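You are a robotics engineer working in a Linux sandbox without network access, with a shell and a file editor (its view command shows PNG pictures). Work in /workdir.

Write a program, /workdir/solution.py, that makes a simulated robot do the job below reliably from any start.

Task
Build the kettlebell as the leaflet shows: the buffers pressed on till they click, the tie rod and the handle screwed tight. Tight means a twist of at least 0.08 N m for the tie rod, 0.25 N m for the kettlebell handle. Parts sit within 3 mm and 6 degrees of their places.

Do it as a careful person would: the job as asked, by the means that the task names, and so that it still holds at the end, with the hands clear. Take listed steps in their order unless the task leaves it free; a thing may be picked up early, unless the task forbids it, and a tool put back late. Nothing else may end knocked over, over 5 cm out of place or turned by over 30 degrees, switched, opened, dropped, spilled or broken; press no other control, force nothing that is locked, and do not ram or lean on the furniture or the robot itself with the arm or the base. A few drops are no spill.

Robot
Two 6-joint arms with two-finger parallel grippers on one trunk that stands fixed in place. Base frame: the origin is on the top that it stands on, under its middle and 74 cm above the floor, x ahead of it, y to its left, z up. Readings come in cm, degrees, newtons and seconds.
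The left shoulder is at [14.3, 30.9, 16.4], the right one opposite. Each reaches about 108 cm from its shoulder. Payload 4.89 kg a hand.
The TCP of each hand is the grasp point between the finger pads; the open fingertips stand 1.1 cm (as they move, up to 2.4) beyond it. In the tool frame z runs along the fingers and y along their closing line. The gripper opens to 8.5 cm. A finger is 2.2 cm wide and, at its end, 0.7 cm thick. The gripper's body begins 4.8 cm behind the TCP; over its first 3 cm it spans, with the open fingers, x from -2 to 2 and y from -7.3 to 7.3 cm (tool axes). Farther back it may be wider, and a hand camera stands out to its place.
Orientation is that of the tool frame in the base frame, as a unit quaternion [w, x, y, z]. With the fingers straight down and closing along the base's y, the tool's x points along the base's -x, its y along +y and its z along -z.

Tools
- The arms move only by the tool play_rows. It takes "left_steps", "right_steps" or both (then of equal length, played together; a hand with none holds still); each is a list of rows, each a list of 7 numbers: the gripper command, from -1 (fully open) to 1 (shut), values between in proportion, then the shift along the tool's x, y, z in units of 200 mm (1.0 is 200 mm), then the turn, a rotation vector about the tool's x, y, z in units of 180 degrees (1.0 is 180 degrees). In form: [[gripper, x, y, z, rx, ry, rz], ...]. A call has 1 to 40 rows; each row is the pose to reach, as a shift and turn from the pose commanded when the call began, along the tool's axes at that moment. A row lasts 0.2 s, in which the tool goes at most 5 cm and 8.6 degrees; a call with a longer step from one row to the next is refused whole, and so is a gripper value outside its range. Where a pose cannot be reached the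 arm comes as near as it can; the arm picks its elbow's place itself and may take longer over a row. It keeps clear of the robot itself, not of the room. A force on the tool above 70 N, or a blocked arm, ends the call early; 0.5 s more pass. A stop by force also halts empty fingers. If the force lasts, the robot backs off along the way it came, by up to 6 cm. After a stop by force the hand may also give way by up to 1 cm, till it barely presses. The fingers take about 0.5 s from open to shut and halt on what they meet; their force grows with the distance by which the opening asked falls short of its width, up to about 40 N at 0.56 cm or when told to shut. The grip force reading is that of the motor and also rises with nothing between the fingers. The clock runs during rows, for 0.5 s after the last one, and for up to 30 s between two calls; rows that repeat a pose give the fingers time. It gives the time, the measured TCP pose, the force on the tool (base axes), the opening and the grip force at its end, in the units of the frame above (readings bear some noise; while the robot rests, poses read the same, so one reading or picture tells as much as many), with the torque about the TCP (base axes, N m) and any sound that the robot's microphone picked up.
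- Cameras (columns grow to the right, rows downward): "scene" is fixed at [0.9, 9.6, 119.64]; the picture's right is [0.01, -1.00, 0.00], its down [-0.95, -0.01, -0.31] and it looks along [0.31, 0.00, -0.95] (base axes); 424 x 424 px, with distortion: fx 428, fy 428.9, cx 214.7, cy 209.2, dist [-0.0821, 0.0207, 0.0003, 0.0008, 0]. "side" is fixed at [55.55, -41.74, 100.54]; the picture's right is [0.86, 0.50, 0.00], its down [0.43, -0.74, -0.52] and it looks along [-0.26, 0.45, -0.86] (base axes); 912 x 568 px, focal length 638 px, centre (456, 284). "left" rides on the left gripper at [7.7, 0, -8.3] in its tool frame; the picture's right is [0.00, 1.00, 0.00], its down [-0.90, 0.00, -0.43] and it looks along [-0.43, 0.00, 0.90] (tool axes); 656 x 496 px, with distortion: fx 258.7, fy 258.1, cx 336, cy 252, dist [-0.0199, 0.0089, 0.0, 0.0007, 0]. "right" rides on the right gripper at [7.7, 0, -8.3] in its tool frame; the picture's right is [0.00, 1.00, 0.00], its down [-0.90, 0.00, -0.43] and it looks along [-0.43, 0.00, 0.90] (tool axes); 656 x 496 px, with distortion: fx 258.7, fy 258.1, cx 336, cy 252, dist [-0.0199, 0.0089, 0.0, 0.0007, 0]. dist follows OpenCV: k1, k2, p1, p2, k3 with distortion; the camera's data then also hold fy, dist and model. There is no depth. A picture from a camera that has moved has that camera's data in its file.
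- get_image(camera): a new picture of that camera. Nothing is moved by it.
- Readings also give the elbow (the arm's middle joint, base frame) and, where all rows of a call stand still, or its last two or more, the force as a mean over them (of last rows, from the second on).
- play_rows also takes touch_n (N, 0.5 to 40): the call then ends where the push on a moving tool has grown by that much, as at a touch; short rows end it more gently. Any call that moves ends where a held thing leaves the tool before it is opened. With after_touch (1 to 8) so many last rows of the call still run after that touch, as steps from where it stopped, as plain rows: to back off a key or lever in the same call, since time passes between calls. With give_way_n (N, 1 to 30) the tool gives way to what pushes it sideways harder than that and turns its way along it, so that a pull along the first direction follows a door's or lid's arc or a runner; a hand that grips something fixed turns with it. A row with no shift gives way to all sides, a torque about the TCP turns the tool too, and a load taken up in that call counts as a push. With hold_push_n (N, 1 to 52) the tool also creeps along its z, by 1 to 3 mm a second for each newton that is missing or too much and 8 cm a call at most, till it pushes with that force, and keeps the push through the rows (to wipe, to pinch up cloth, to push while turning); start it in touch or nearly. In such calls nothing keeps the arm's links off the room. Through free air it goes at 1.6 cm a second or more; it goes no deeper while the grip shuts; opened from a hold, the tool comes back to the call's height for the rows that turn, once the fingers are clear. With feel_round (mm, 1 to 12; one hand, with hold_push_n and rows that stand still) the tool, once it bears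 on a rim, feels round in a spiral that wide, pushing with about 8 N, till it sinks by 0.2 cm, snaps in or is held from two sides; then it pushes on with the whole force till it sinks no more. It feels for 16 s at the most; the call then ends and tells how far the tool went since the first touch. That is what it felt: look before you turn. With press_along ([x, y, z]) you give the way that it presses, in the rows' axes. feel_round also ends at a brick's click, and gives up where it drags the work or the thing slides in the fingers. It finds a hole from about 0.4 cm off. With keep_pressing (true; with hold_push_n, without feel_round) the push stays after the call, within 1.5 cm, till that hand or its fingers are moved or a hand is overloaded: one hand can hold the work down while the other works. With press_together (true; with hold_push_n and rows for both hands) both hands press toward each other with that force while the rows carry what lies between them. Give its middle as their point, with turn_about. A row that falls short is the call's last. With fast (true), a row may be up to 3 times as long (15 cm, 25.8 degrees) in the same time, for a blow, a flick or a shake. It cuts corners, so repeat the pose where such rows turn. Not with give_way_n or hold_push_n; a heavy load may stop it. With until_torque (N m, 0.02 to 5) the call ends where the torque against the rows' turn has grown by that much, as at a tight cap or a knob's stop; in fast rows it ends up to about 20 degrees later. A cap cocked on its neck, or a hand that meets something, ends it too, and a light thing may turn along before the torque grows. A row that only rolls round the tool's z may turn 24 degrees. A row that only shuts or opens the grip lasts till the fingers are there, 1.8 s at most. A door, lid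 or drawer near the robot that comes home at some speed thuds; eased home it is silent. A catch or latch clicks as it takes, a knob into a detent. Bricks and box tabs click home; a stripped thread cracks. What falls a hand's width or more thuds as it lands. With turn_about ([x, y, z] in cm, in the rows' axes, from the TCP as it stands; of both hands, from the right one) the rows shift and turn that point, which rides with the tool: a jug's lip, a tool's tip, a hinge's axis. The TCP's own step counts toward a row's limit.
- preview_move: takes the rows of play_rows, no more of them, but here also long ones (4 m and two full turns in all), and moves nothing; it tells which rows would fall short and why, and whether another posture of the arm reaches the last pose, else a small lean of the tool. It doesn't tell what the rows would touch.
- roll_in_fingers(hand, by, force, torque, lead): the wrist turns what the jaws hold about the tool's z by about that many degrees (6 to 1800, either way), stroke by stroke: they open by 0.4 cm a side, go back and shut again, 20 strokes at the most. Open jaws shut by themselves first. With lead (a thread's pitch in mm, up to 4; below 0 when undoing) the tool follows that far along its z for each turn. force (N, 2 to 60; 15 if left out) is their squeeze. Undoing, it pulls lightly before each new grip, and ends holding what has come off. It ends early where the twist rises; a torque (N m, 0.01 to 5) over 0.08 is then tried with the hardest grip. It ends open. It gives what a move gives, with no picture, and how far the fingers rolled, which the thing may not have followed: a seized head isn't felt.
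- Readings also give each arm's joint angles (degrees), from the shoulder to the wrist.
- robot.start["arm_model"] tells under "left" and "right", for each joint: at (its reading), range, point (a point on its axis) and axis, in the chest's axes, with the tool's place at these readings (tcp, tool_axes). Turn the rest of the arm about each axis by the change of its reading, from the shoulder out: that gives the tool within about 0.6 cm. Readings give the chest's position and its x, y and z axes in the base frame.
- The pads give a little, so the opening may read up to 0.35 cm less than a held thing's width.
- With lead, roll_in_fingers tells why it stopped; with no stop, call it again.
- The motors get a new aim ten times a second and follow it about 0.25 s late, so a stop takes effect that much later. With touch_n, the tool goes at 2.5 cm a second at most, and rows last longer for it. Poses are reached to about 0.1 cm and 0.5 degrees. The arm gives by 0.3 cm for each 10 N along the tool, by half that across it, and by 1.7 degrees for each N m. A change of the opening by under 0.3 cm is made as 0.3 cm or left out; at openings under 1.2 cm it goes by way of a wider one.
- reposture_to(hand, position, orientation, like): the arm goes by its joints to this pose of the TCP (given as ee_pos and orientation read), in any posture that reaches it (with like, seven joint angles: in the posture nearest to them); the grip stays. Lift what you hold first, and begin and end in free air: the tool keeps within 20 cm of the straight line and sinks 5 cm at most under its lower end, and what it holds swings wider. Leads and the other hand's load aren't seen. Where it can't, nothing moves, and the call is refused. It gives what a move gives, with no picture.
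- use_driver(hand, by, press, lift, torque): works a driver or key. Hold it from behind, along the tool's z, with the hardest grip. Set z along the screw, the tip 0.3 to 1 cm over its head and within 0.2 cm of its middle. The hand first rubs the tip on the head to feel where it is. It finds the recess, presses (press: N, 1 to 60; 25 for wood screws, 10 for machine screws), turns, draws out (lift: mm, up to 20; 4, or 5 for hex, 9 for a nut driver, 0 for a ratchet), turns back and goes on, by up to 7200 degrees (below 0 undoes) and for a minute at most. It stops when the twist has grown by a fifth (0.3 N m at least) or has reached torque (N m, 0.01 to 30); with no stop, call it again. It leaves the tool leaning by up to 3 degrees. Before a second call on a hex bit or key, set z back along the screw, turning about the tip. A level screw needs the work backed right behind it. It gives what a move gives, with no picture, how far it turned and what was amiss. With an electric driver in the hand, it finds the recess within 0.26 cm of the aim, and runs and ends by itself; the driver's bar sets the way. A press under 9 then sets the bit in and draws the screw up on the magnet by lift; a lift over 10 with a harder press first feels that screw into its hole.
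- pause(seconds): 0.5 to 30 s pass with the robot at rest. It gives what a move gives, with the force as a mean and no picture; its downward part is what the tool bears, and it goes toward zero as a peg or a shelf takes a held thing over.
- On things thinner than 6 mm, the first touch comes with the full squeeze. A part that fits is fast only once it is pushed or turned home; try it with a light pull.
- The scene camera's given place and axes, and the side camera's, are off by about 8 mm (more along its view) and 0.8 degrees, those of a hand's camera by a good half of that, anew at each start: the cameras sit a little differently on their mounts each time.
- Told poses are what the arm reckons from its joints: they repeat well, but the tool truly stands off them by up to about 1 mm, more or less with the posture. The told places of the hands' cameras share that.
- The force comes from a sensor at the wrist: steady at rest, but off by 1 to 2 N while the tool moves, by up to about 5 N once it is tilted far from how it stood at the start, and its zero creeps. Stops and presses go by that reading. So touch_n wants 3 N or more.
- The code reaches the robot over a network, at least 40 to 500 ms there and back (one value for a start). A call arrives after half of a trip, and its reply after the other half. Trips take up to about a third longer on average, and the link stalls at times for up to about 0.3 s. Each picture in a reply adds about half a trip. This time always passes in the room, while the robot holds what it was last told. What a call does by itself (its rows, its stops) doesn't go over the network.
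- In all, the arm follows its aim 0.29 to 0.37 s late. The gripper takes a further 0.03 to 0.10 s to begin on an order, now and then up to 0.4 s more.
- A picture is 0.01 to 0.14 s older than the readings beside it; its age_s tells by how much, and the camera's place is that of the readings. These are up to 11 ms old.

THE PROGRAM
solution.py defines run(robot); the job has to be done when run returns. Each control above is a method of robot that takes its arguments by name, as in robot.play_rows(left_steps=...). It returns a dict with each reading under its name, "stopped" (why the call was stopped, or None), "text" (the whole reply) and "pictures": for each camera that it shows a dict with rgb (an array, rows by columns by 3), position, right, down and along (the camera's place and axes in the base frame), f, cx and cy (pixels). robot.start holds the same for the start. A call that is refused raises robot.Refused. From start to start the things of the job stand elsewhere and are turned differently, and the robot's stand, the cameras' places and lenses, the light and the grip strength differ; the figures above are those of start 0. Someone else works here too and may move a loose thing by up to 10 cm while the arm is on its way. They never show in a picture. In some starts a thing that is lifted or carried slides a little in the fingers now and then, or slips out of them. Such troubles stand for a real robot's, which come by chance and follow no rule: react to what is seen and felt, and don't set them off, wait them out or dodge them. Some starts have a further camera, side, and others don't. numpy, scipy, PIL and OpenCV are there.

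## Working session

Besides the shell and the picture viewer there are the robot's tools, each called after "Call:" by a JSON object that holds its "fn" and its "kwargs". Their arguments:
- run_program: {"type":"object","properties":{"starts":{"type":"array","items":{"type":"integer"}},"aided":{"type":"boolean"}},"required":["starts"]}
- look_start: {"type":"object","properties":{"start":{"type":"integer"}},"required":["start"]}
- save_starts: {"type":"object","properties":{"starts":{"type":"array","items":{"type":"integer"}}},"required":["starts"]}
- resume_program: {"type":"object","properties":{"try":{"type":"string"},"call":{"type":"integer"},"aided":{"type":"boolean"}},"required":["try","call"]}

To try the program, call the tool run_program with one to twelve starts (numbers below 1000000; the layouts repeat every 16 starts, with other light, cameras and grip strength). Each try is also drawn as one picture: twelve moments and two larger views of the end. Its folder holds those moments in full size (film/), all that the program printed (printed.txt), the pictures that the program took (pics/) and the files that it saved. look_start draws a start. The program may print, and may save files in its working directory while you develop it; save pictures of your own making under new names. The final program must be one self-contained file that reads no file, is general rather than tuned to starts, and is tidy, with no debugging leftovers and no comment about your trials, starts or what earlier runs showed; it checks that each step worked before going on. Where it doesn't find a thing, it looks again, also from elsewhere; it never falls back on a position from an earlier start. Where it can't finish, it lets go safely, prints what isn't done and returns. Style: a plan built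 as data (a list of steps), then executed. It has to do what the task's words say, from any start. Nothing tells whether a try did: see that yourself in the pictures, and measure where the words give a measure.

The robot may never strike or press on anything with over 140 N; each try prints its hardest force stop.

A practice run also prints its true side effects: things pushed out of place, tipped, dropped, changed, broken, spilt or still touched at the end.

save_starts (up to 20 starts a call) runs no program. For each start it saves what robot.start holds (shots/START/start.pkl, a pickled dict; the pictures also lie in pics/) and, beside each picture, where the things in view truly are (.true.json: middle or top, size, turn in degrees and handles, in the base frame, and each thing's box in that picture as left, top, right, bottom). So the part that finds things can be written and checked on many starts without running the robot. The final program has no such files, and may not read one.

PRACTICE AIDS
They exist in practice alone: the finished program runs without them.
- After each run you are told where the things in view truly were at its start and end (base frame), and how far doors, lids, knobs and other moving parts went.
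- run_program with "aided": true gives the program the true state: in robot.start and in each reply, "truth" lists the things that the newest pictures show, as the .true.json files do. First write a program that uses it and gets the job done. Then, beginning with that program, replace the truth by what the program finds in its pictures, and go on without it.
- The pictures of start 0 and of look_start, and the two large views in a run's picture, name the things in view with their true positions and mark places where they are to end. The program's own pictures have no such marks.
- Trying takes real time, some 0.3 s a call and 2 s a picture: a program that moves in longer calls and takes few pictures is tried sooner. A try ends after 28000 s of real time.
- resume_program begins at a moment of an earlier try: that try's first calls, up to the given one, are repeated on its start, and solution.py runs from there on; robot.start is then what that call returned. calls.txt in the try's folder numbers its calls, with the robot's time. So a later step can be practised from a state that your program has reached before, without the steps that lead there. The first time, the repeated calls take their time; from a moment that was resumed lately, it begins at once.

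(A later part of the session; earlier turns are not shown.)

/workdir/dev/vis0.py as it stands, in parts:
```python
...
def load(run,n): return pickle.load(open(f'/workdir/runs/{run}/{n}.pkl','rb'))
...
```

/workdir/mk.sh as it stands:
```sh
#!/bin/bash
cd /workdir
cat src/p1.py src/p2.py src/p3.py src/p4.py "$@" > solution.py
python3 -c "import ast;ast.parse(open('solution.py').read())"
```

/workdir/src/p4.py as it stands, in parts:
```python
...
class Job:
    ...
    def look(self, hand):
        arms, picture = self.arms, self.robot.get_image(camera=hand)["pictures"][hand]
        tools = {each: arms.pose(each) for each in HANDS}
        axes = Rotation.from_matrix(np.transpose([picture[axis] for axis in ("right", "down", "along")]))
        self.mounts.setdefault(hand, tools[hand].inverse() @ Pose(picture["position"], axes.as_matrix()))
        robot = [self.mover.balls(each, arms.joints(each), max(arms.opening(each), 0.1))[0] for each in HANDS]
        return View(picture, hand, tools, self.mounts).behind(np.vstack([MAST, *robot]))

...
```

```bash
cd /workdir && ls runs/032_start62 runs/032_start62/pics | head -30; cat dev/hook.py; cat dev/resume.py; tail -5 runs/032_start62/calls.txt | cut -c1-400
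```

```text
runs/032_start62:
calls.txt
film
film.png
pics
printed.txt
solution.py

runs/032_start62/pics:
000_left.json
000_left.png
000_right.json
000_right.png
000_scene.json
000_scene.png
000_side.json
000_side.png
003_right.json
003_right.png
006_right.json
006_right.png
008_right.json
008_right.png
011_right.json
011_right.png
013_right.json
013_right.png
017_right.json
017_right.png
022_right.json


# ---- DEV HOOK
import pickle, traceback, time, os
np.set_printoptions(precision=2, suppress=True, linewidth=220)
_LOG = open("log.txt", "w", buffering=1)
_S = {"n": 0, "v": 0, "job": None, "depth": 0}
def _log(*a): print("  " * _S["depth"], *a, file=_LOG, sep="")
def _f(x):
    if isinstance(x, Pose): return f"<{x.p} yaw {x.yaw:.1f} lean {x.lean:.1f}>"
    if isinstance(x, Thing): return f"{x.kind.name}{_f(x.pose)}"
    if isinstance(x, Kind): return x.name
    if isinstance(x, Grip): return f"{_f(x.thing)} rank {x.rank}"
    if isinstance(x, View): return x.name
    if isinstance(x, (list, tuple)): return "[" + ", ".join(map(_f, x[:6])) + "]"
    if isinstance(x, float): return f"{x:.2f}"
    if isinstance(x, Way): return f"way {x.hand} {_f(x.poses[0])} m{x.merit:.1f}"
    if callable(x): return "f"
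    if isinstance(x, np.ndarray) and x.size > 14: return "arr"
    return str(x).replace("\n", "")
class _Robot:
    def __init__(s, r): s.r, s.start, s.Refused = r, r.start, r.Refused
    def __getattr__(s, name):
        def call(**k):
            _S["n"] += 1
            r = getattr(s.r, name)(**k)
            if name == "get_image":
                _S["pic"] = r["pictures"][k["camera"]]; _S["truth"] = r.get("truth"); return r
            if name == "preview_move":
                if "fall short" in r["text"]: _log(f"#{_S['n']} PREVIEW ", r["text"][:200])
                return r
            h = k.get("hand") or ("left" if "left_steps" in k else "right")
            w, *xyz = r[h + "_orientation"]; P = Pose(r[h + "_ee_pos"], Rotation.from_quat([*xyz, w]).as_matrix())
            o = {a: b for a, b in k.items() if not a.endswith(("_steps", "along"))}
            heard = [l for l in r["text"].splitlines() if l.startswith("heard")]
            _log(f"#{_S['n']} t{r['t']:.0f} {h[0].upper()} {len(k.get(h + '_steps', []))}r {o or ''} {P.p} y{wrap(P.yaw - 180):.1f} l{180 - P.lean:.1f} w{r[h + '_width']} F{np.array(r[h + '_force']).round(1)} T{np.array(r[h + '_torque'])} {(r['stopped'] or '')[:70]} {heard or ''}")
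            if name != "play_rows" or "feel_round" in k: _log("   TEXT ", " | ".join(l for l in r["text"].splitlines() if not l.startswith(("left_", "right_", "chest", "t:")))[:400])
            return r
        return call
_settle = settle
def settle(views, kind, guess, *a):
    q = _S.get("quiet"); _S["quiet"] = True; r = _settle(views, kind, guess, *a); _S["quiet"] = q
    if not q: _log(f"settle {(r[0].p - guess.p)} {r[1]:.2f}")
    return r
def _wrap(owner, name, after=None):
    f = getattr(owner, name) if owner else globals()[name]
    def g(*a, **k):
        _log(f"> {name} " + " ".join(map(_f, a[1 if owner else 2:])))
        _S["depth"] += 1; t = time.process_time()
        try:
            r = f(*a, **k)
            extra = after(*a) if after else ""
            if r is not None or extra or time.process_time() - t > 3: _log(f"= {_f(r) if r is not None else ''} {extra} ({time.process_time() - t:.1f}s)")
            return r
        except Exception as e:
            _log(f"! {type(e).__name__} {e}"); raise
        finally: _S["depth"] -= 1
    if owner: setattr(owner, name, g)
    else: globals()[name] = g
_look = Job.look
def _plain(job):
    P = lambda p: None if p is None else (p.p, p.R)
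    return dict(base=P(job.base), block=P(job.block), room=(job.mover.room.corner, job.mover.room.doubt), floor=job.mover.floor,
                loose=[(t.kind.name, P(t.pose)) for t in job.loose], built=[(t.kind.name, P(t.pose)) for t in job.built],
                held={h: (t.kind.name, P(t.pose)) for h, t in job.held.items()}, mounts={h: P(m) for h, m in job.mounts.items()})
def _look2(self, hand):
    v = _look(self, hand); _S["v"] += 1; v.name = f"v{_S['v']}"
    _log(f"#{_S['n']} LOOK {v.name} {hand}")
    read = {k: x for k, x in self.arms.reading.items() if k != "pictures"}
    pickle.dump(dict(pic=_S["pic"], hand=hand, read=read, state=_plain(self), truth=_S["truth"], call=_S["n"]), open(v.name + ".pkl", "wb"))
    return v
Job.look = _look2
_adjust = adjust
def adjust(views, trace, spread, spans):
    x, c = _adjust(views, trace, spread, spans)
    if not _S.get("quiet"): _log(f"adjust x{x} sup {support(c):.2f} n{c.sum(0)}")
    return x, c
_search = search
def search(views, kind, *a, **k):
    _S["quiet"] = True; r = _search(views, kind, *a, **k); _S["quiet"] = False
    _log(f"search {kind.name} ", " ".join(f"{p.p[:2].round(1)}{s:.2f}" for p, s in r if s > 0.2)); return r
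_aloft = search_aloft
def search_aloft(views, kind, *a, **k):
    _S["quiet"] = True; r = _aloft(views, kind, *a, **k); _S["quiet"] = False
    _log(f"aloft {kind.name} ", " ".join(f"{(p @ kind.middle).round(1)}l{p.lean:.0f}:{s:.2f}" for p, s in r if s > 0.25)); return r
for _n, _a in dict(scan_aloft=lambda j, *a: "missing " + _f(j.lost()), survey=None, gauge=lambda j, *a: _f(j.base), scan=lambda j, *a: "missing " + _f([k for k in MANNERS if j.missing(k)]), look_round=None,
                   refind=lambda j, v, g, *a: _f(g.thing), inspect=None, refind_base=lambda j, *a: _f(j.base), measure_grip=lambda j, h, *a: _f(j.held[h]),
                   take=None, shove=None, put_down=None, bring=None, lower=lambda j, h, s, *a: f"height {j.height(h, s):.2f}", let_go=None, push_on=None, hand_over=None,
                   watch=None, recover=None, withdraw=None, looks_at=None, **globals().get("_MORE", {})).items():
    if hasattr(Job, _n): _wrap(Job, _n, _a)
_travel = Mover.travel
def _travel2(self, hand, target, then=(), past=False):
    try: _travel(self, hand, target, then, past)
    except NoWay as e:
        _log(f"NoWay {hand} {_f(target)} {e}"); raise
Mover.travel = _travel2
_attempt = Job.attempt
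def _attempt2(self, action, *a):
    _log(f"===== {action.__name__} {a if len(str(a)) < 9 else ''} call {_S['n']}")
    pickle.dump((_plain(self), self.arms.grip), open(f"state{_S['n']}.pkl", "wb"))
    return _attempt(self, action, *a)
Job.attempt = _attempt2
_run = run
def run(robot):
    t = time.process_time()
    try: _run(_Robot(robot))
    except Exception:
        _log(traceback.format_exc()); print("CRASH", traceback.format_exc()[-700:])
    print(f"calls {_S['n']} cpu {time.process_time() - t:.0f}")
"""resume.py RUN STEPNAME_REGEX [extra.py]: builds a solution.py that goes on from that step of a run."""
import sys,glob,re,pickle,base64,subprocess
d=glob.glob(f'/workdir/runs/{sys.argv[1]}*')[0]
steps=[l for l in open(d+'/log.txt') if l.startswith('=====')]
i=next(k for k,l in enumerate(steps) if re.search(sys.argv[2],l));call=int(steps[i].split()[-1])
blob=base64.b64encode(open(f'{d}/state{call}.pkl','rb').read()).decode()
open('/workdir/dev/_res.py','w').write(f'''
import base64
_init = Job.__init__
def _init2(job, robot):
    _init(job, robot)
    s, grip = pickle.loads(base64.b64decode("{blob}")); K = {{k.name: k for k in MANNERS}}; P = lambda p: p and Pose(*p)
    job.base, job.block = P(s["base"]), P(s["block"]); job.mover.room = Room(*s["room"]); job.mover.floor = s["floor"]
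    job.loose = [Thing(K[k], P(p)) for k, p in s["loose"]]; job.built = [Thing(K[k], P(p)) for k, p in s["built"]]
    job.mounts.update({{h: P(m) for h, m in s["mounts"].items()}}); job.gauged = set(HANDS); job.arms.grip = grip; job.arms.clicks = job.count(BUFFER)
Job.__init__ = _init2
PLAN = PLAN[{i}:]
''')
subprocess.run(['/workdir/mk.sh','dev/hook.py','dev/_res.py',*['dev/'+f for f in sys.argv[3:]]],check=True)
print('try',d.split('/')[-1],'call',call,steps[i])
533 1006.9 s play_rows
534 1008.3 s play_rows
535 1010.2 s play_rows
536 1011.9 s play_rows
537 1013.7 s play_rows
```

```bash
cd /workdir && ./mk.sh dev/hook.py && ls runs/032_start62/pics/*.png | tail -40 | xargs -n1 basename | tr '\n' ' '; cat src/p3.py
```

```text
424_left.png 443_left.png 446_left.png 451_left.png 457_right.png 459_right.png 461_right.png 466_left.png 469_left.png 474_right.png 477_right.png 479_right.png 483_left.png 488_right.png 492_right.png 494_right.png 498_left.png 501_left.png 506_right.png 509_right.png 511_right.png 515_left.png 518_left.png 521_left.png 525_left.png 528_left.png 533_right.png 536_right.png 538_right.png 542_left.png 545_left.png 548_left.png 553_right.png 557_right.png 559_right.png 563_left.png 568_right.png 571_right.png 573_right.png 577_left.png 

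# ---------------------------------------------------------------- driving the arms

ROW_SHIFT, ROW_TURN, ROWS_PER_CALL = 4.5, 8.0, 20
POSE_NOISE = np.diag([0.04] * 3 + [math.radians(0.22)] * 3) ** 2


class Arms:
    """Plays poses as rows. Rows count from the commanded pose, which no reading tells,
    so a Kalman filter keeps track of it (the aim)."""

    def __init__(self, robot):
        self.robot, self.reading = robot, robot.start
        self.aim, self.doubt = {}, {}
        self.clicks = 0   # the fits that were heard to click home, less those that popped off again
        self.grip = {hand: 1 - 2 * min(self.opening(hand) / FULL_OPENING, 1) for hand in HANDS}
        for hand in HANDS:
            self.reset_aim(hand)

    def pose(self, hand):
        w, *xyz = self.reading[hand + "_orientation"]
        return Pose(self.reading[hand + "_ee_pos"], Rotation.from_quat([*xyz, w]).as_matrix())

    def joints(self, hand):
        return np.delete(self.reading[hand + "_joint angles"], 2)

    def opening(self, hand):
        return self.reading[hand + "_width"]

    def force(self, hand):
        return np.array(self.reading[hand + "_force"])

    def torque(self, hand):
        return np.array(self.reading[hand + "_torque"])

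    def reset_aim(self, hand):
        self.aim[hand], self.doubt[hand] = self.pose(hand), 2 * POSE_NOISE

    def advance_aim(self, hand, target, free):
        carry = np.eye(6)
        carry[:3, 3:] = np.cross(np.eye(3), target.p - self.aim[hand].p).T
        doubt = carry @ self.doubt[hand] @ carry.T + 0.02 * POSE_NOISE
        if free:
            seen = self.pose(hand)
            miss = np.r_[seen.p - target.p, np.radians(turn_vector(seen.R @ target.R.T))]
            gain = doubt @ np.linalg.inv(doubt + POSE_NOISE)
            fix, doubt = gain @ miss, doubt - gain @ doubt
            target = Pose(target.p + fix[:3], turn(np.degrees(fix[3:])) @ target.R)
        self.aim[hand], self.doubt[hand] = target, doubt

    def rows(self, hand, poses):
        steps = (self.aim[hand].inverse() @ pose for pose in poses)
        return {hand + "_steps": [[self.grip[hand], *np.r_[step.p / 20, turn_vector(step.R) / 180].tolist()]
                                  for step in steps]}

    def reaches(self, hand, poses):
        return not poses or "fall short" not in self.robot.preview_move(**self.rows(hand, poses))["text"]

    def play(self, hand, poses, free=True, **options):
        """One call; `free` says that the tool touches nothing. Returns why it stopped, or None."""
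        self.reading = self.robot.play_rows(**self.rows(hand, poses), **options)
        start, stopped = self.aim[hand], self.reading["stopped"]
        heard = " ".join(re.findall(r"heard.*", self.reading["text"]))
        self.clicks += bool(re.search("snap|click", heard)) - ("pop" in heard)
        if stopped and "left the tool" in stopped:
            self.reset_aim(hand)
            raise Setback("the part slipped out of the fingers")
        distance, angle = self.pose(hand).gap(poses[-1])
        if stopped and "row's line" in stopped:
            way = poses[-1].p - start.p
            share = (self.pose(hand).p - start.p) @ way / max(way @ way, 1e-6)
            self.advance_aim(hand, start.toward(poses[-1], share), free=False)
        elif stopped or "hold_push_n" in options or "give_way_n" in options:
            self.reset_aim(hand)
        elif free and (distance > 0.8 or angle > 2.5):
            self.reset_aim(hand)
            raise NoWay("the arm fell short")
        else:
            self.advance_aim(hand, poses[-1], free)
        return stopped

    def follow(self, hand, poses, **options):
        calls = math.ceil(len(poses) / ROWS_PER_CALL)
        for k in range(calls):
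            stopped = self.play(hand, poses[k * len(poses) // calls:(k + 1) * len(poses) // calls],
                                **options)
            if stopped:
                return stopped
        return None

    def line(self, hand, target, step=ROW_SHIFT, **options):
        distance, angle = self.aim[hand].gap(target)
        count = max(1, math.ceil(max(distance / step, angle / ROW_TURN)))
        poses = [self.aim[hand].toward(target, k / count) for k in range(1, count + 1)]
        return self.follow(hand, poses + [target], **options)

    def move(self, hand, target, step=ROW_SHIFT, **options):
        """A line that has to be played to its end."""
        if self.line(hand, target, step, **options):
            raise Setback("the hand met something", self.pose(hand).p)

    def rise(self, hand, by):
        self.move(hand, self.aim[hand].raised(by), step=2.5)

    def jaws(self, hand, opening):
        """Opens the fingers to this width; 0 grips."""
        self.grip[hand] = 1 - 2 * opening / FULL_OPENING
        self.play(hand, [self.aim[hand]] * 2, free=False)

    def roll(self, hand, **options):
        """Rolls what is between the fingers; returns how far, and whether it has come tight."""
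        self.reading = self.robot.roll_in_fingers(hand=hand, **options)
        self.reset_aim(hand)
        return abs(self.reading.get("fingers rolled", 0)), "rose to the torque" in self.reading["text"]


def joint_line(a, b, step=4):
    return np.linspace(a, b, max(2, math.ceil(np.abs(b - a).max() / step) + 1))


def refuges():
    """Postures in which an idle arm can wait, with its hand high."""
    shapes = ((-35, 115, 80), (-15, 95, 80), (5, 75, 80), (25, 55, 80), (0, 50, 50), (10, 25, 125))
    return np.array([[q1, q2, q3, q4, 90, 0] for q1 in range(-75, 91, 15) for q2, q3, q4 in shapes], float)


@dataclass
class Way:
    """Tool poses that are free to go through, how good that way is, and what it is for."""
    hand: str
    poses: list
    merit: float
    purpose: object


def best_of(ways):
    return sorted(filter(None, ways), key=lambda way: -way.merit)[:40]


class Mover:
    """Finds and plays free paths, and has the other arm make way."""
    ARM_GAP, LEAST_BERTH, ROOM_GAP, THING_GAP, CLOSE_GAP, HIGH_FLOOR = 1.5, 2.5, 1.0, 2.0, 0.4, 18.0

    def __init__(self, arms, obstacles):
        self.arms, self.obstacles = arms, obstacles
        self.room, self.floor = Room(), self.HIGH_FLOOR
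        self.load = {hand: NO_BALLS for hand in HANDS}
        self.refuges = refuges()
        self.fixed = {hand: np.vstack([MAST, self.balls(OTHER[hand], np.zeros(6))[0, :COLUMN]])
                      for hand in HANDS}

    def balls(self, hand, q, opening=None):
        """An arm as it is now, or empty with this opening."""
        load = self.load[hand] if opening is None else NO_BALLS
        return arm_balls(hand, q, np.vstack([PALM, finger_balls(opening or self.arms.opening(hand)), load]))

    def standing(self, hand):
        return self.balls(hand, self.arms.joints(hand))[0]

    def slack(self, hand, q, opening=None, ignore=()):
        """For each posture, the spare room toward the robot, the room's bounds, the things and the
        floor of travel. Given an opening, it is that of a hand at work close to things."""
        balls = self.balls(hand, q, opening)
        moving = balls[:, COLUMN:]
        own = balls[:, WRIST + 2:, None] - balls[:, None, :FOREARM_END - 5] * [1, 1, 1, -1]
        robot = np.minimum((length(own[..., :3]) - own[..., 3]).min(axis=(1, 2)),
                           ball_gaps(moving, self.fixed[hand]))
        things = ball_gaps(moving, self.obstacles(ignore)) - (self.CLOSE_GAP if opening else self.THING_GAP)
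        height = (balls[..., 2] - balls[..., 3])[:, FOREARM_END:].min(axis=1)
        return np.c_[robot - self.ARM_GAP, self.room.gaps(moving) - self.ROOM_GAP, things,
                     20 * height if opening else height - self.floor]

    def way(self, hand, poses, opening=None, ignore=(), cost=0, purpose=None, snug=False):
        """The way through these poses, the better the roomier and nearer it is; None unless free.
        A snug way may all but graze the things."""
        postures = [joints_for(hand, pose) for pose in poses]
        if any(q is None for q in postures) or np.abs(np.diff(postures, axis=0)).max(initial=0) > 120:
            return None
        slack = self.slack(hand, np.array(postures), opening, ignore).min(axis=0)
        slack[-2] += snug * (self.CLOSE_GAP - 0.1)
        trip = np.abs(postures[0] - self.arms.joints(hand))
        merit = slack.clip(max=2.5).sum() - trip.max() / 150 - trip[1] / 100 - cost
        return Way(hand, poses, merit, purpose) if slack.min() >= 0 else None

    def paths(self, hand, a, b):
        """Joint paths from a to b: straight, then over raised or drawn-in postures."""
        ends = tool_poses(hand, np.array([a, b]))
        yield joint_line(a, b)
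        for rise in (3, 7, 12, 18, 26):
            top = max(end.p[2] for end in ends) + rise - 3
            vias = [joints_for(hand, end.raised(max(0, top - end.p[2]))) for end in ends]
            if all(via is not None for via in vias):
                middle = (vias[0] + vias[1]) / 2
                for bow in (0, 15, -15, 30, -30):
                    stops = [a, vias[0], middle + bow * np.array([0, 1, -1, 0, 0, 0]), vias[1], b]
                    yield np.vstack([joint_line(p, q)[:-1] for p, q in zip(stops, stops[1:])
                                     if np.abs(p - q).max() > 0.01] + [b])
        for via in self.refuges[np.argsort(np.abs(self.refuges - (a + b) / 2)[:, :3].sum(axis=1))]:
            via = np.r_[via[:5], (a[5] + b[5]) / 2]
            yield np.vstack([joint_line(a, via)[:-1], joint_line(via, b)])

    def route(self, hand, goal, avoid=None):
        """A free joint path to the goal, or None. No part of it is tighter than its ends."""
        start = self.arms.joints(hand)
        ends = self.slack(hand, np.array([start, goal]))
        least = ends.min(axis=0).clip(max=0) - 0.3
        least[-2] = max(least[-2], -self.THING_GAP - 0.3)
        if ends[1, :-2].min() < -0.5:
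            return None
        if avoid is not None and ball_gaps(self.balls(hand, goal), avoid)[0] < self.ARM_GAP:
            return None
        for path in self.paths(hand, start, goal):
            if np.any((path < JOINT_RANGE[0] - 3) | (path > JOINT_RANGE[1] + 3)):
                continue
            if np.all(self.slack(hand, path) >= least):
                gaps = [9] if avoid is None else ball_gaps(self.balls(hand, path), avoid)
                if min(gaps) >= min(self.ARM_GAP, gaps[0] - 0.3):
                    return path
        return None

    def hiding_places(self, hand, postures, berth=6):
        """The postures of the other arm that keep out of these, by a berth if they can; nearest first."""
        other = OTHER[hand]
        here = self.arms.joints(other)
        swept = self.balls(hand, postures).reshape(-1, 4)
        swept = swept[swept[:, 3] > 0.8]
        places = self.refuges[self.slack(other, self.refuges).min(axis=1) > 1]
        places[:, 5] = here[5]
        places = np.vstack([here, places[np.argsort(np.abs(places - here)[:, :4].sum(axis=1))]])
        balls = self.balls(other, places)
        gaps = ball_gaps(balls[:, COLUMN:], swept)
        return places[gaps >= np.clip(gaps.max() - 0.3, self.LEAST_BERTH, berth)]

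    def can_clear(self, way):
        return len(self.hiding_places(way.hand, [joints_for(way.hand, pose) for pose in way.poses])) > 0

    def make_way(self, hand, postures, berth=6):
        """Gets the other arm clear of these postures; returns whether that could be done."""
        other = OTHER[hand]
        for place in self.hiding_places(hand, postures, berth)[:6]:
            if np.allclose(place, self.arms.joints(other)):
                return True
            path = self.route(other, place, avoid=self.standing(hand))
            if path is not None:
                self.drive(other, path)
                return True
        return False

    def stand_off(self, hand):
        """Takes an arm well away from the other one."""
        self.make_way(OTHER[hand], self.arms.joints(OTHER[hand]), berth=20)

    def drive(self, hand, path):
        fine = np.vstack([joint_line(p, q, 0.4)[1:] for p, q in zip(path, path[1:])])
        poses = tool_poses(hand, fine)
        rows, last = [], self.arms.aim[hand]
        for pose, after in zip(poses, poses[1:]):
            distance, angle = last.gap(after)
            if distance > ROW_SHIFT or angle > ROW_TURN:
                rows.append(last := pose)
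        if self.arms.follow(hand, rows + [poses[-1]] * 2):
            raise Setback("the arm met something", self.arms.pose(hand).p)

    def travel(self, hand, target, then=(), past=False):
        """Takes the tool to a pose. The other arm makes way, for the poses in `then` too.
        Where it can't, or is to be passed where it stands, the path goes round it."""
        postures = [joints_for(hand, pose) for pose in (target, *then)]
        path = None if any(q is None for q in postures) else self.route(hand, postures[0])
        if path is not None and (past or not self.make_way(hand, np.vstack([path[3::2], *postures]))):
            clear = past or self.make_way(hand, np.array(postures))
            path = self.route(hand, postures[0], self.standing(OTHER[hand])) if clear else None
        if path is None:
            raise NoWay("there is no free way")
        try:
            self.drive(hand, path)
        except NoWay:
            if not past:
                self.stand_off(OTHER[hand])
            raise

    def enter(self, ways, past=False):
        """Travels to the start of the best way that can be got to, and returns that way or None."""
        for way in best_of(ways):
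            try:
                self.travel(way.hand, way.poses[0], way.poses[1:], past)
                if self.arms.reaches(way.hand, way.poses[1:]):
                    return way
            except NoWay:
                continue
        return None
```

Call:
{"fn": "run_program", "kwargs": {"starts": [62,69,64,61]}}

```text
start 62: the program ran to its end; ended at 1552 s after 642 calls; force stops 0; side effects: none; picture: runs/033_start62/film.png
truly, at the start (base frame, cm): kettlebell base middle [37.3, -3.2, 3.3], turned 177.0 degrees; weight carrier middle [34.0, 16.7, 2.8], turned 12.0 degrees; steel weight middle [36.7, 42.9, 3.8], turned 151.0 degrees; steel weight middle [34.9, 33.4, 3.8], turned 157.0 degrees; steel weight middle [26.5, 31.5, 3.8], turned 10.0 degrees; steel weight middle [48.1, 22.5, 3.8], turned 171.0 degrees; steel weight middle [9.1, 9.8, 3.8], turned -2.0 degrees; steel weight middle [22.5, -18.3, 3.8], turned -130.0 degrees; top shell middle [41.5, -30.0, 5.0], turned -90.0 degrees; rubber buffer middle [17.7, 8.8, 0.6], turned -87.0 degrees; rubber buffer middle [36.7, -15.0, 0.6], turned 108.0 degrees; rubber buffer middle [15.2, 2.8, 0.6], turned -123.0 degrees; rubber buffer middle [27.9, -38.7, 0.6], turned -111.0 degrees; rubber buffer middle [13.3, -11.1, 0.6], turned 119.0 degrees; rubber buffer middle [34.6, -42.3, 0.6], turned -34.0 degrees; tie rod middle [30.5, -18.5, 8.2], turned -90.0 degrees
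truly, at the end (base frame, cm): kettlebell base middle [37.3, -3.2, 3.3], turned 177.0 degrees; weight carrier middle [37.3, -3.2, 5.2], turned -3.0 degrees; steel weight middle [35.0, -6.6, 6.2], turned 73.0 degrees; steel weight middle [33.2, -2.9, 6.2], turned 70.0 degrees; steel weight middle [39.5, 0.3, 6.2], turned -97.0 degrees; steel weight middle [41.4, -3.4, 6.2], turned -129.0 degrees; steel weight middle [39.1, -6.8, 6.2], turned 157.0 degrees; steel weight middle [35.4, 0.5, 6.2], turned -140.0 degrees; top shell middle [37.2, -3.1, 10.9], turned -93.0 degrees; rubber buffer middle [39.5, 0.3, 9.9], turned 166.0 degrees; rubber buffer middle [39.1, -6.8, 9.9], turned 5.0 degrees; rubber buffer middle [35.0, -6.6, 9.9], turned -106.0 degrees; rubber buffer middle [33.2, -2.9, 9.9], turned -35.0 degrees; rubber buffer middle [41.4, -3.4, 9.9], turned -165.0 degrees; rubber buffer middle [35.4, 0.5, 9.9], turned 136.0 degrees; tie rod middle [37.3, -3.2, 9.2], turned -88.0 degrees
Trying again: the part slipped out of the fingers
Trying again: the part slipped out of the fingers
The kettlebell is built.
calls 642 cpu 78

start 69: the program ran to its end; ended at 1145 s after 543 calls; force stops 0; side effects: none; picture: runs/033_start69/film.png
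truly, at the start (base frame, cm): kettlebell base middle [34.8, -2.5, 3.3], turned -2.0 degrees; weight carrier middle [38.3, 18.0, 2.8], turned 16.0 degrees; steel weight middle [52.5, 32.8, 3.8], turned 100.0 degrees; steel weight middle [17.5, 6.4, 3.8], turned 102.0 degrees; steel weight middle [46.2, 49.1, 3.8], turned -21.0 degrees; steel weight middle [38.9, 43.7, 3.8], turned 102.0 degrees; steel weight middle [34.3, 35.2, 3.8], turned 171.0 degrees; steel weight middle [23.0, -22.0, 3.8], turned -112.0 degrees; top shell middle [41.5, -25.0, 5.0], turned -90.0 degrees; rubber buffer middle [15.6, 26.3, 0.6], turned 89.0 degrees; rubber buffer middle [5.5, 8.2, 0.6], turned 7.0 degrees; rubber buffer middle [22.4, -1.2, 0.6], turned 103.0 degrees; rubber buffer middle [15.6, -25.0, 0.6], turned -134.0 degrees; rubber buffer middle [19.2, -9.2, 0.6], turned 112.0 degrees; rubber buffer middle [23.4, -34.7, 0.6], turned -79.0 degrees; tie rod middle [30.5, -13.5, 8.2], turned -90.0 degrees
truly, at the end (base frame, cm): kettlebell base middle [34.9, -2.5, 3.3], turned -3.0 degrees; weight carrier middle [34.8, -2.5, 5.2], turned -4.0 degrees; steel weight middle [37.1, 0.8, 6.2], turned -19.0 degrees; steel weight middle [33.0, 1.2, 6.2], turned 131.0 degrees; steel weight middle [36.7, -6.2, 6.2], turned -69.0 degrees; steel weight middle [32.6, -6.0, 6.2], turned 70.0 degrees; steel weight middle [30.8, -2.3, 6.2], turned 79.0 degrees; steel weight middle [38.9, -2.8, 6.2], turned -27.0 degrees; top shell middle [34.8, -2.6, 10.9], turned -94.0 degrees; rubber buffer middle [33.0, 1.2, 9.9], turned 102.0 degrees; rubber buffer middle [36.7, -6.2, 9.9], turned 18.0 degrees; rubber buffer middle [32.6, -6.0, 9.9], turned 44.0 degrees; rubber buffer middle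 [37.1, 0.8, 9.9], turned 180.0 degrees; rubber buffer middle [38.9, -2.8, 9.9], turned -177.0 degrees; rubber buffer middle [30.8, -2.3, 9.9], turned -70.0 degrees; tie rod middle [34.9, -2.5, 9.2], turned -106.0 degrees
The kettlebell is built.
calls 543 cpu 55

start 64: the program ran to its end; ended at 1464 s after 577 calls; force stops 0; side effects: none; picture: runs/033_start64/film.png
truly, at the start (base frame, cm): kettlebell base middle [28.9, 9.8, 3.3], turned 11.0 degrees; weight carrier middle [35.7, 37.5, 2.8], turned -114.0 degrees; steel weight middle [9.7, 13.5, 3.8], turned -171.0 degrees; steel weight middle [7.4, 28.4, 3.8], turned -151.0 degrees; steel weight middle [21.2, 46.7, 3.8], turned -27.0 degrees; steel weight middle [33.4, 49.7, 3.8], turned 128.0 degrees; steel weight middle [25.1, 24.8, 3.8], turned -177.0 degrees; steel weight middle [38.6, 56.5, 3.8], turned -100.0 degrees; top shell middle [36.4, -18.4, 5.0], turned -88.0 degrees; rubber buffer middle [43.0, 17.4, 0.6], turned 137.0 degrees; rubber buffer middle [19.0, -8.2, 0.6], turned -120.0 degrees; rubber buffer middle [37.5, -4.5, 0.6], turned 34.0 degrees; rubber buffer middle [12.5, -2.8, 0.6], turned 15.0 degrees; rubber buffer middle [13.8, 4.4, 0.6], turned -145.0 degrees; rubber buffer middle [44.9, 6.4, 0.6], turned -37.0 degrees; tie rod middle [30.5, -3.5, 8.2], turned -90.0 degrees
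truly, at the end (base frame, cm): kettlebell base middle [28.9, 9.8, 3.3], turned 11.0 degrees; steel weight middle [32.9, 10.5, 6.2], turned -65.0 degrees; steel weight middle [31.5, 6.7, 6.2], turned 163.0 degrees; steel weight middle [24.9, 9.0, 6.2], turned 51.0 degrees; steel weight middle [30.2, 13.6, 6.2], turned 62.0 degrees; steel weight middle [26.2, 12.9, 6.2], turned 123.0 degrees; top shell middle [28.8, 9.8, 10.9], turned -14.0 degrees; rubber buffer middle [32.9, 10.5, 9.9], turned -160.0 degrees; rubber buffer middle [30.2, 13.6, 9.9], turned -12.0 degrees; rubber buffer middle [24.9, 9.0, 9.9], turned 107.0 degrees; rubber buffer middle [31.5, 6.7, 9.9], turned -45.0 degrees; rubber buffer middle [27.5, 5.9, 9.9], turned 106.0 degrees; rubber buffer middle [26.2, 12.9, 9.9], turned -11.0 degrees; tie rod middle [28.9, 9.8, 9.2], turned -60.0 degrees; kettlebell handle middle [28.9, 9.8, 21.5], turned 159.0 degrees
The kettlebell is built.
calls 577 cpu 68

start 61: the program ran to its end; ended at 1224 s after 557 calls; force stops 0; side effects: none; picture: runs/033_start61/film.png
truly, at the start (base frame, cm): kettlebell base middle [31.1, 3.6, 3.3], turned 89.0 degrees; weight carrier middle [40.0, 21.1, 2.8], turned 86.0 degrees; steel weight middle [42.9, 32.6, 3.8], turned 114.0 degrees; steel weight middle [52.6, 44.7, 3.8], turned -104.0 degrees; steel weight middle [35.4, 39.2, 3.8], turned -33.0 degrees; steel weight middle [28.0, 17.7, 3.8], turned -145.0 degrees; steel weight middle [25.9, 39.0, 3.8], turned 96.0 degrees; steel weight middle [16.3, 16.7, 3.8], turned 134.0 degrees; top shell middle [41.5, -25.0, 5.0], turned -90.0 degrees; rubber buffer middle [29.2, 31.5, 0.6], turned -7.0 degrees; rubber buffer middle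 [17.4, 6.6, 0.6], turned -90.0 degrees; rubber buffer middle [6.4, -16.3, 0.6], turned -156.0 degrees; rubber buffer middle [23.2, -8.2, 0.6], turned -101.0 degrees; rubber buffer middle [22.8, -15.0, 0.6], turned -25.0 degrees; rubber buffer middle [44.3, 1.7, 0.6], turned -155.0 degrees; tie rod middle [30.5, -13.5, 8.2], turned -90.0 degrees
truly, at the end (base frame, cm): kettlebell base middle [31.1, 3.6, 3.3], turned 88.0 degrees; weight carrier middle [31.1, 3.6, 5.2], turned 89.0 degrees; steel weight middle [31.2, 7.7, 6.2], turned -8.0 degrees; steel weight middle [34.5, 1.5, 6.2], turned -176.0 degrees; steel weight middle [27.6, 5.7, 6.2], turned -154.0 degrees; steel weight middle [34.7, 5.6, 6.2], turned -87.0 degrees; steel weight middle [31.0, -0.5, 6.2], turned 95.0 degrees; steel weight middle [27.5, 1.6, 6.2], turned 81.0 degrees; top shell middle [31.1, 3.6, 10.9], turned -91.0 degrees; rubber buffer middle [34.7, 5.6, 9.9], turned -68.0 degrees; rubber buffer middle [31.2, 7.7, 9.9], turned -45.0 degrees; rubber buffer middle [34.5, 1.5, 9.9], turned -135.0 degrees; rubber buffer middle [27.6, 5.7, 9.9], turned -57.0 degrees; rubber buffer middle [27.5, 1.6, 9.9], turned -12.0 degrees; rubber buffer middle [31.0, -0.5, 9.9], turned 71.0 degrees; tie rod middle [31.1, 3.6, 9.2], turned -87.0 degrees
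Trying again: the fingers missed the buffer
The kettlebell is built.
calls 557 cpu 66
```

```bash
cd /workdir && cat > dev/sheet.py <<'E'
"""sheet.py RUNFOLDER cols out.png name... : contact sheet of the program's pictures."""
import sys,glob,json,cv2,numpy as np
d=glob.glob(f'/workdir/runs/{sys.argv[1]}*')[0];cols=int(sys.argv[2]);ims=[]
for n in sys.argv[4:]:
    f=sorted(glob.glob(f'{d}/pics/{n}_*.png'))[0];im=cv2.imread(f);j=json.load(open(f[:-4]+'.json'))
    im=cv2.resize(im,(656,496));cv2.putText(im,f.split('/')[-1]+' '+str(np.round(j['position'],1)),(5,20),0,0.6,(0,255,255),2);ims.append(im)
while len(ims)%cols: ims.append(0*ims[0])
cv2.imwrite('/workdir/dev/'+sys.argv[3],np.vstack([np.hstack(ims[i:i+cols]) for i in range(0,len(ims),cols)]))
E
cat runs/032_start62/pics/443_left.json; echo; ls runs/032_start62/pics/*.png | tail -48 | head -12; sed -n 395,440p runs/032_start62/calls.txt | tr '\n' ';'; python3 dev/sheet.py 032_start62 3 out.png 443 446 451 457 459 461
```

```text
{"position": [22.91, -18.47, 32.75], "right": [0.0031, 1.0, 0.0015], "down": [0.9029, -0.0035, 0.43], "along": [0.43, 0.0001, -0.9029], "f": 258.7, "cx": 336.0, "cy": 252.0, "fy": 258.1, "dist": [-0.0199, 0.0089, 0.0, 0.0007, 0], "model": "radial", "age_s": 0.05}
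runs/032_start62/pics/365_left.png
runs/032_start62/pics/383_left.png
runs/032_start62/pics/386_left.png
runs/032_start62/pics/391_left.png
runs/032_start62/pics/394_left.png
runs/032_start62/pics/412_left.png
runs/032_start62/pics/415_left.png
runs/032_start62/pics/420_left.png
runs/032_start62/pics/424_left.png
runs/032_start62/pics/443_left.png
runs/032_start62/pics/446_left.png
runs/032_start62/pics/451_left.png
395 781.8 s get_image;396 783.3 s play_rows;397 788.8 s play_rows;398 789.0 s get_image;399 790.6 s play_rows;400 792.7 s play_rows;401 794.9 s play_rows;402 795.1 s preview_move;403 795.3 s get_image;404 797.1 s play_rows;405 798.8 s play_rows;406 800.3 s play_rows;407 802.9 s play_rows;408 807.8 s play_rows;409 808.0 s get_image;410 810.5 s play_rows;411 810.8 s get_image;412 815.2 s play_rows;413 815.5 s get_image;414 818.7 s play_rows;415 821.0 s play_rows;416 821.2 s preview_move;417 821.4 s get_image;418 823.1 s play_rows;419 823.3 s preview_move;420 823.5 s get_image;421 825.3 s play_rows;422 827.5 s play_rows;423 830.1 s play_rows;424 833.8 s play_rows;425 834.0 s get_image;426 837.3 s play_rows;427 840.4 s play_rows;428 840.6 s get_image;429 843.1 s play_rows;430 843.3 s get_image;431 846.5 s play_rows;432 848.8 s play_rows;433 849.1 s preview_move;434 849.3 s get_image;435 851.1 s play_rows;436 853.2 s play_rows;437 855.8 s play_rows;438 859.5 s play_rows;439 859.8 s get_image;440 863.1 s play_rows;
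```

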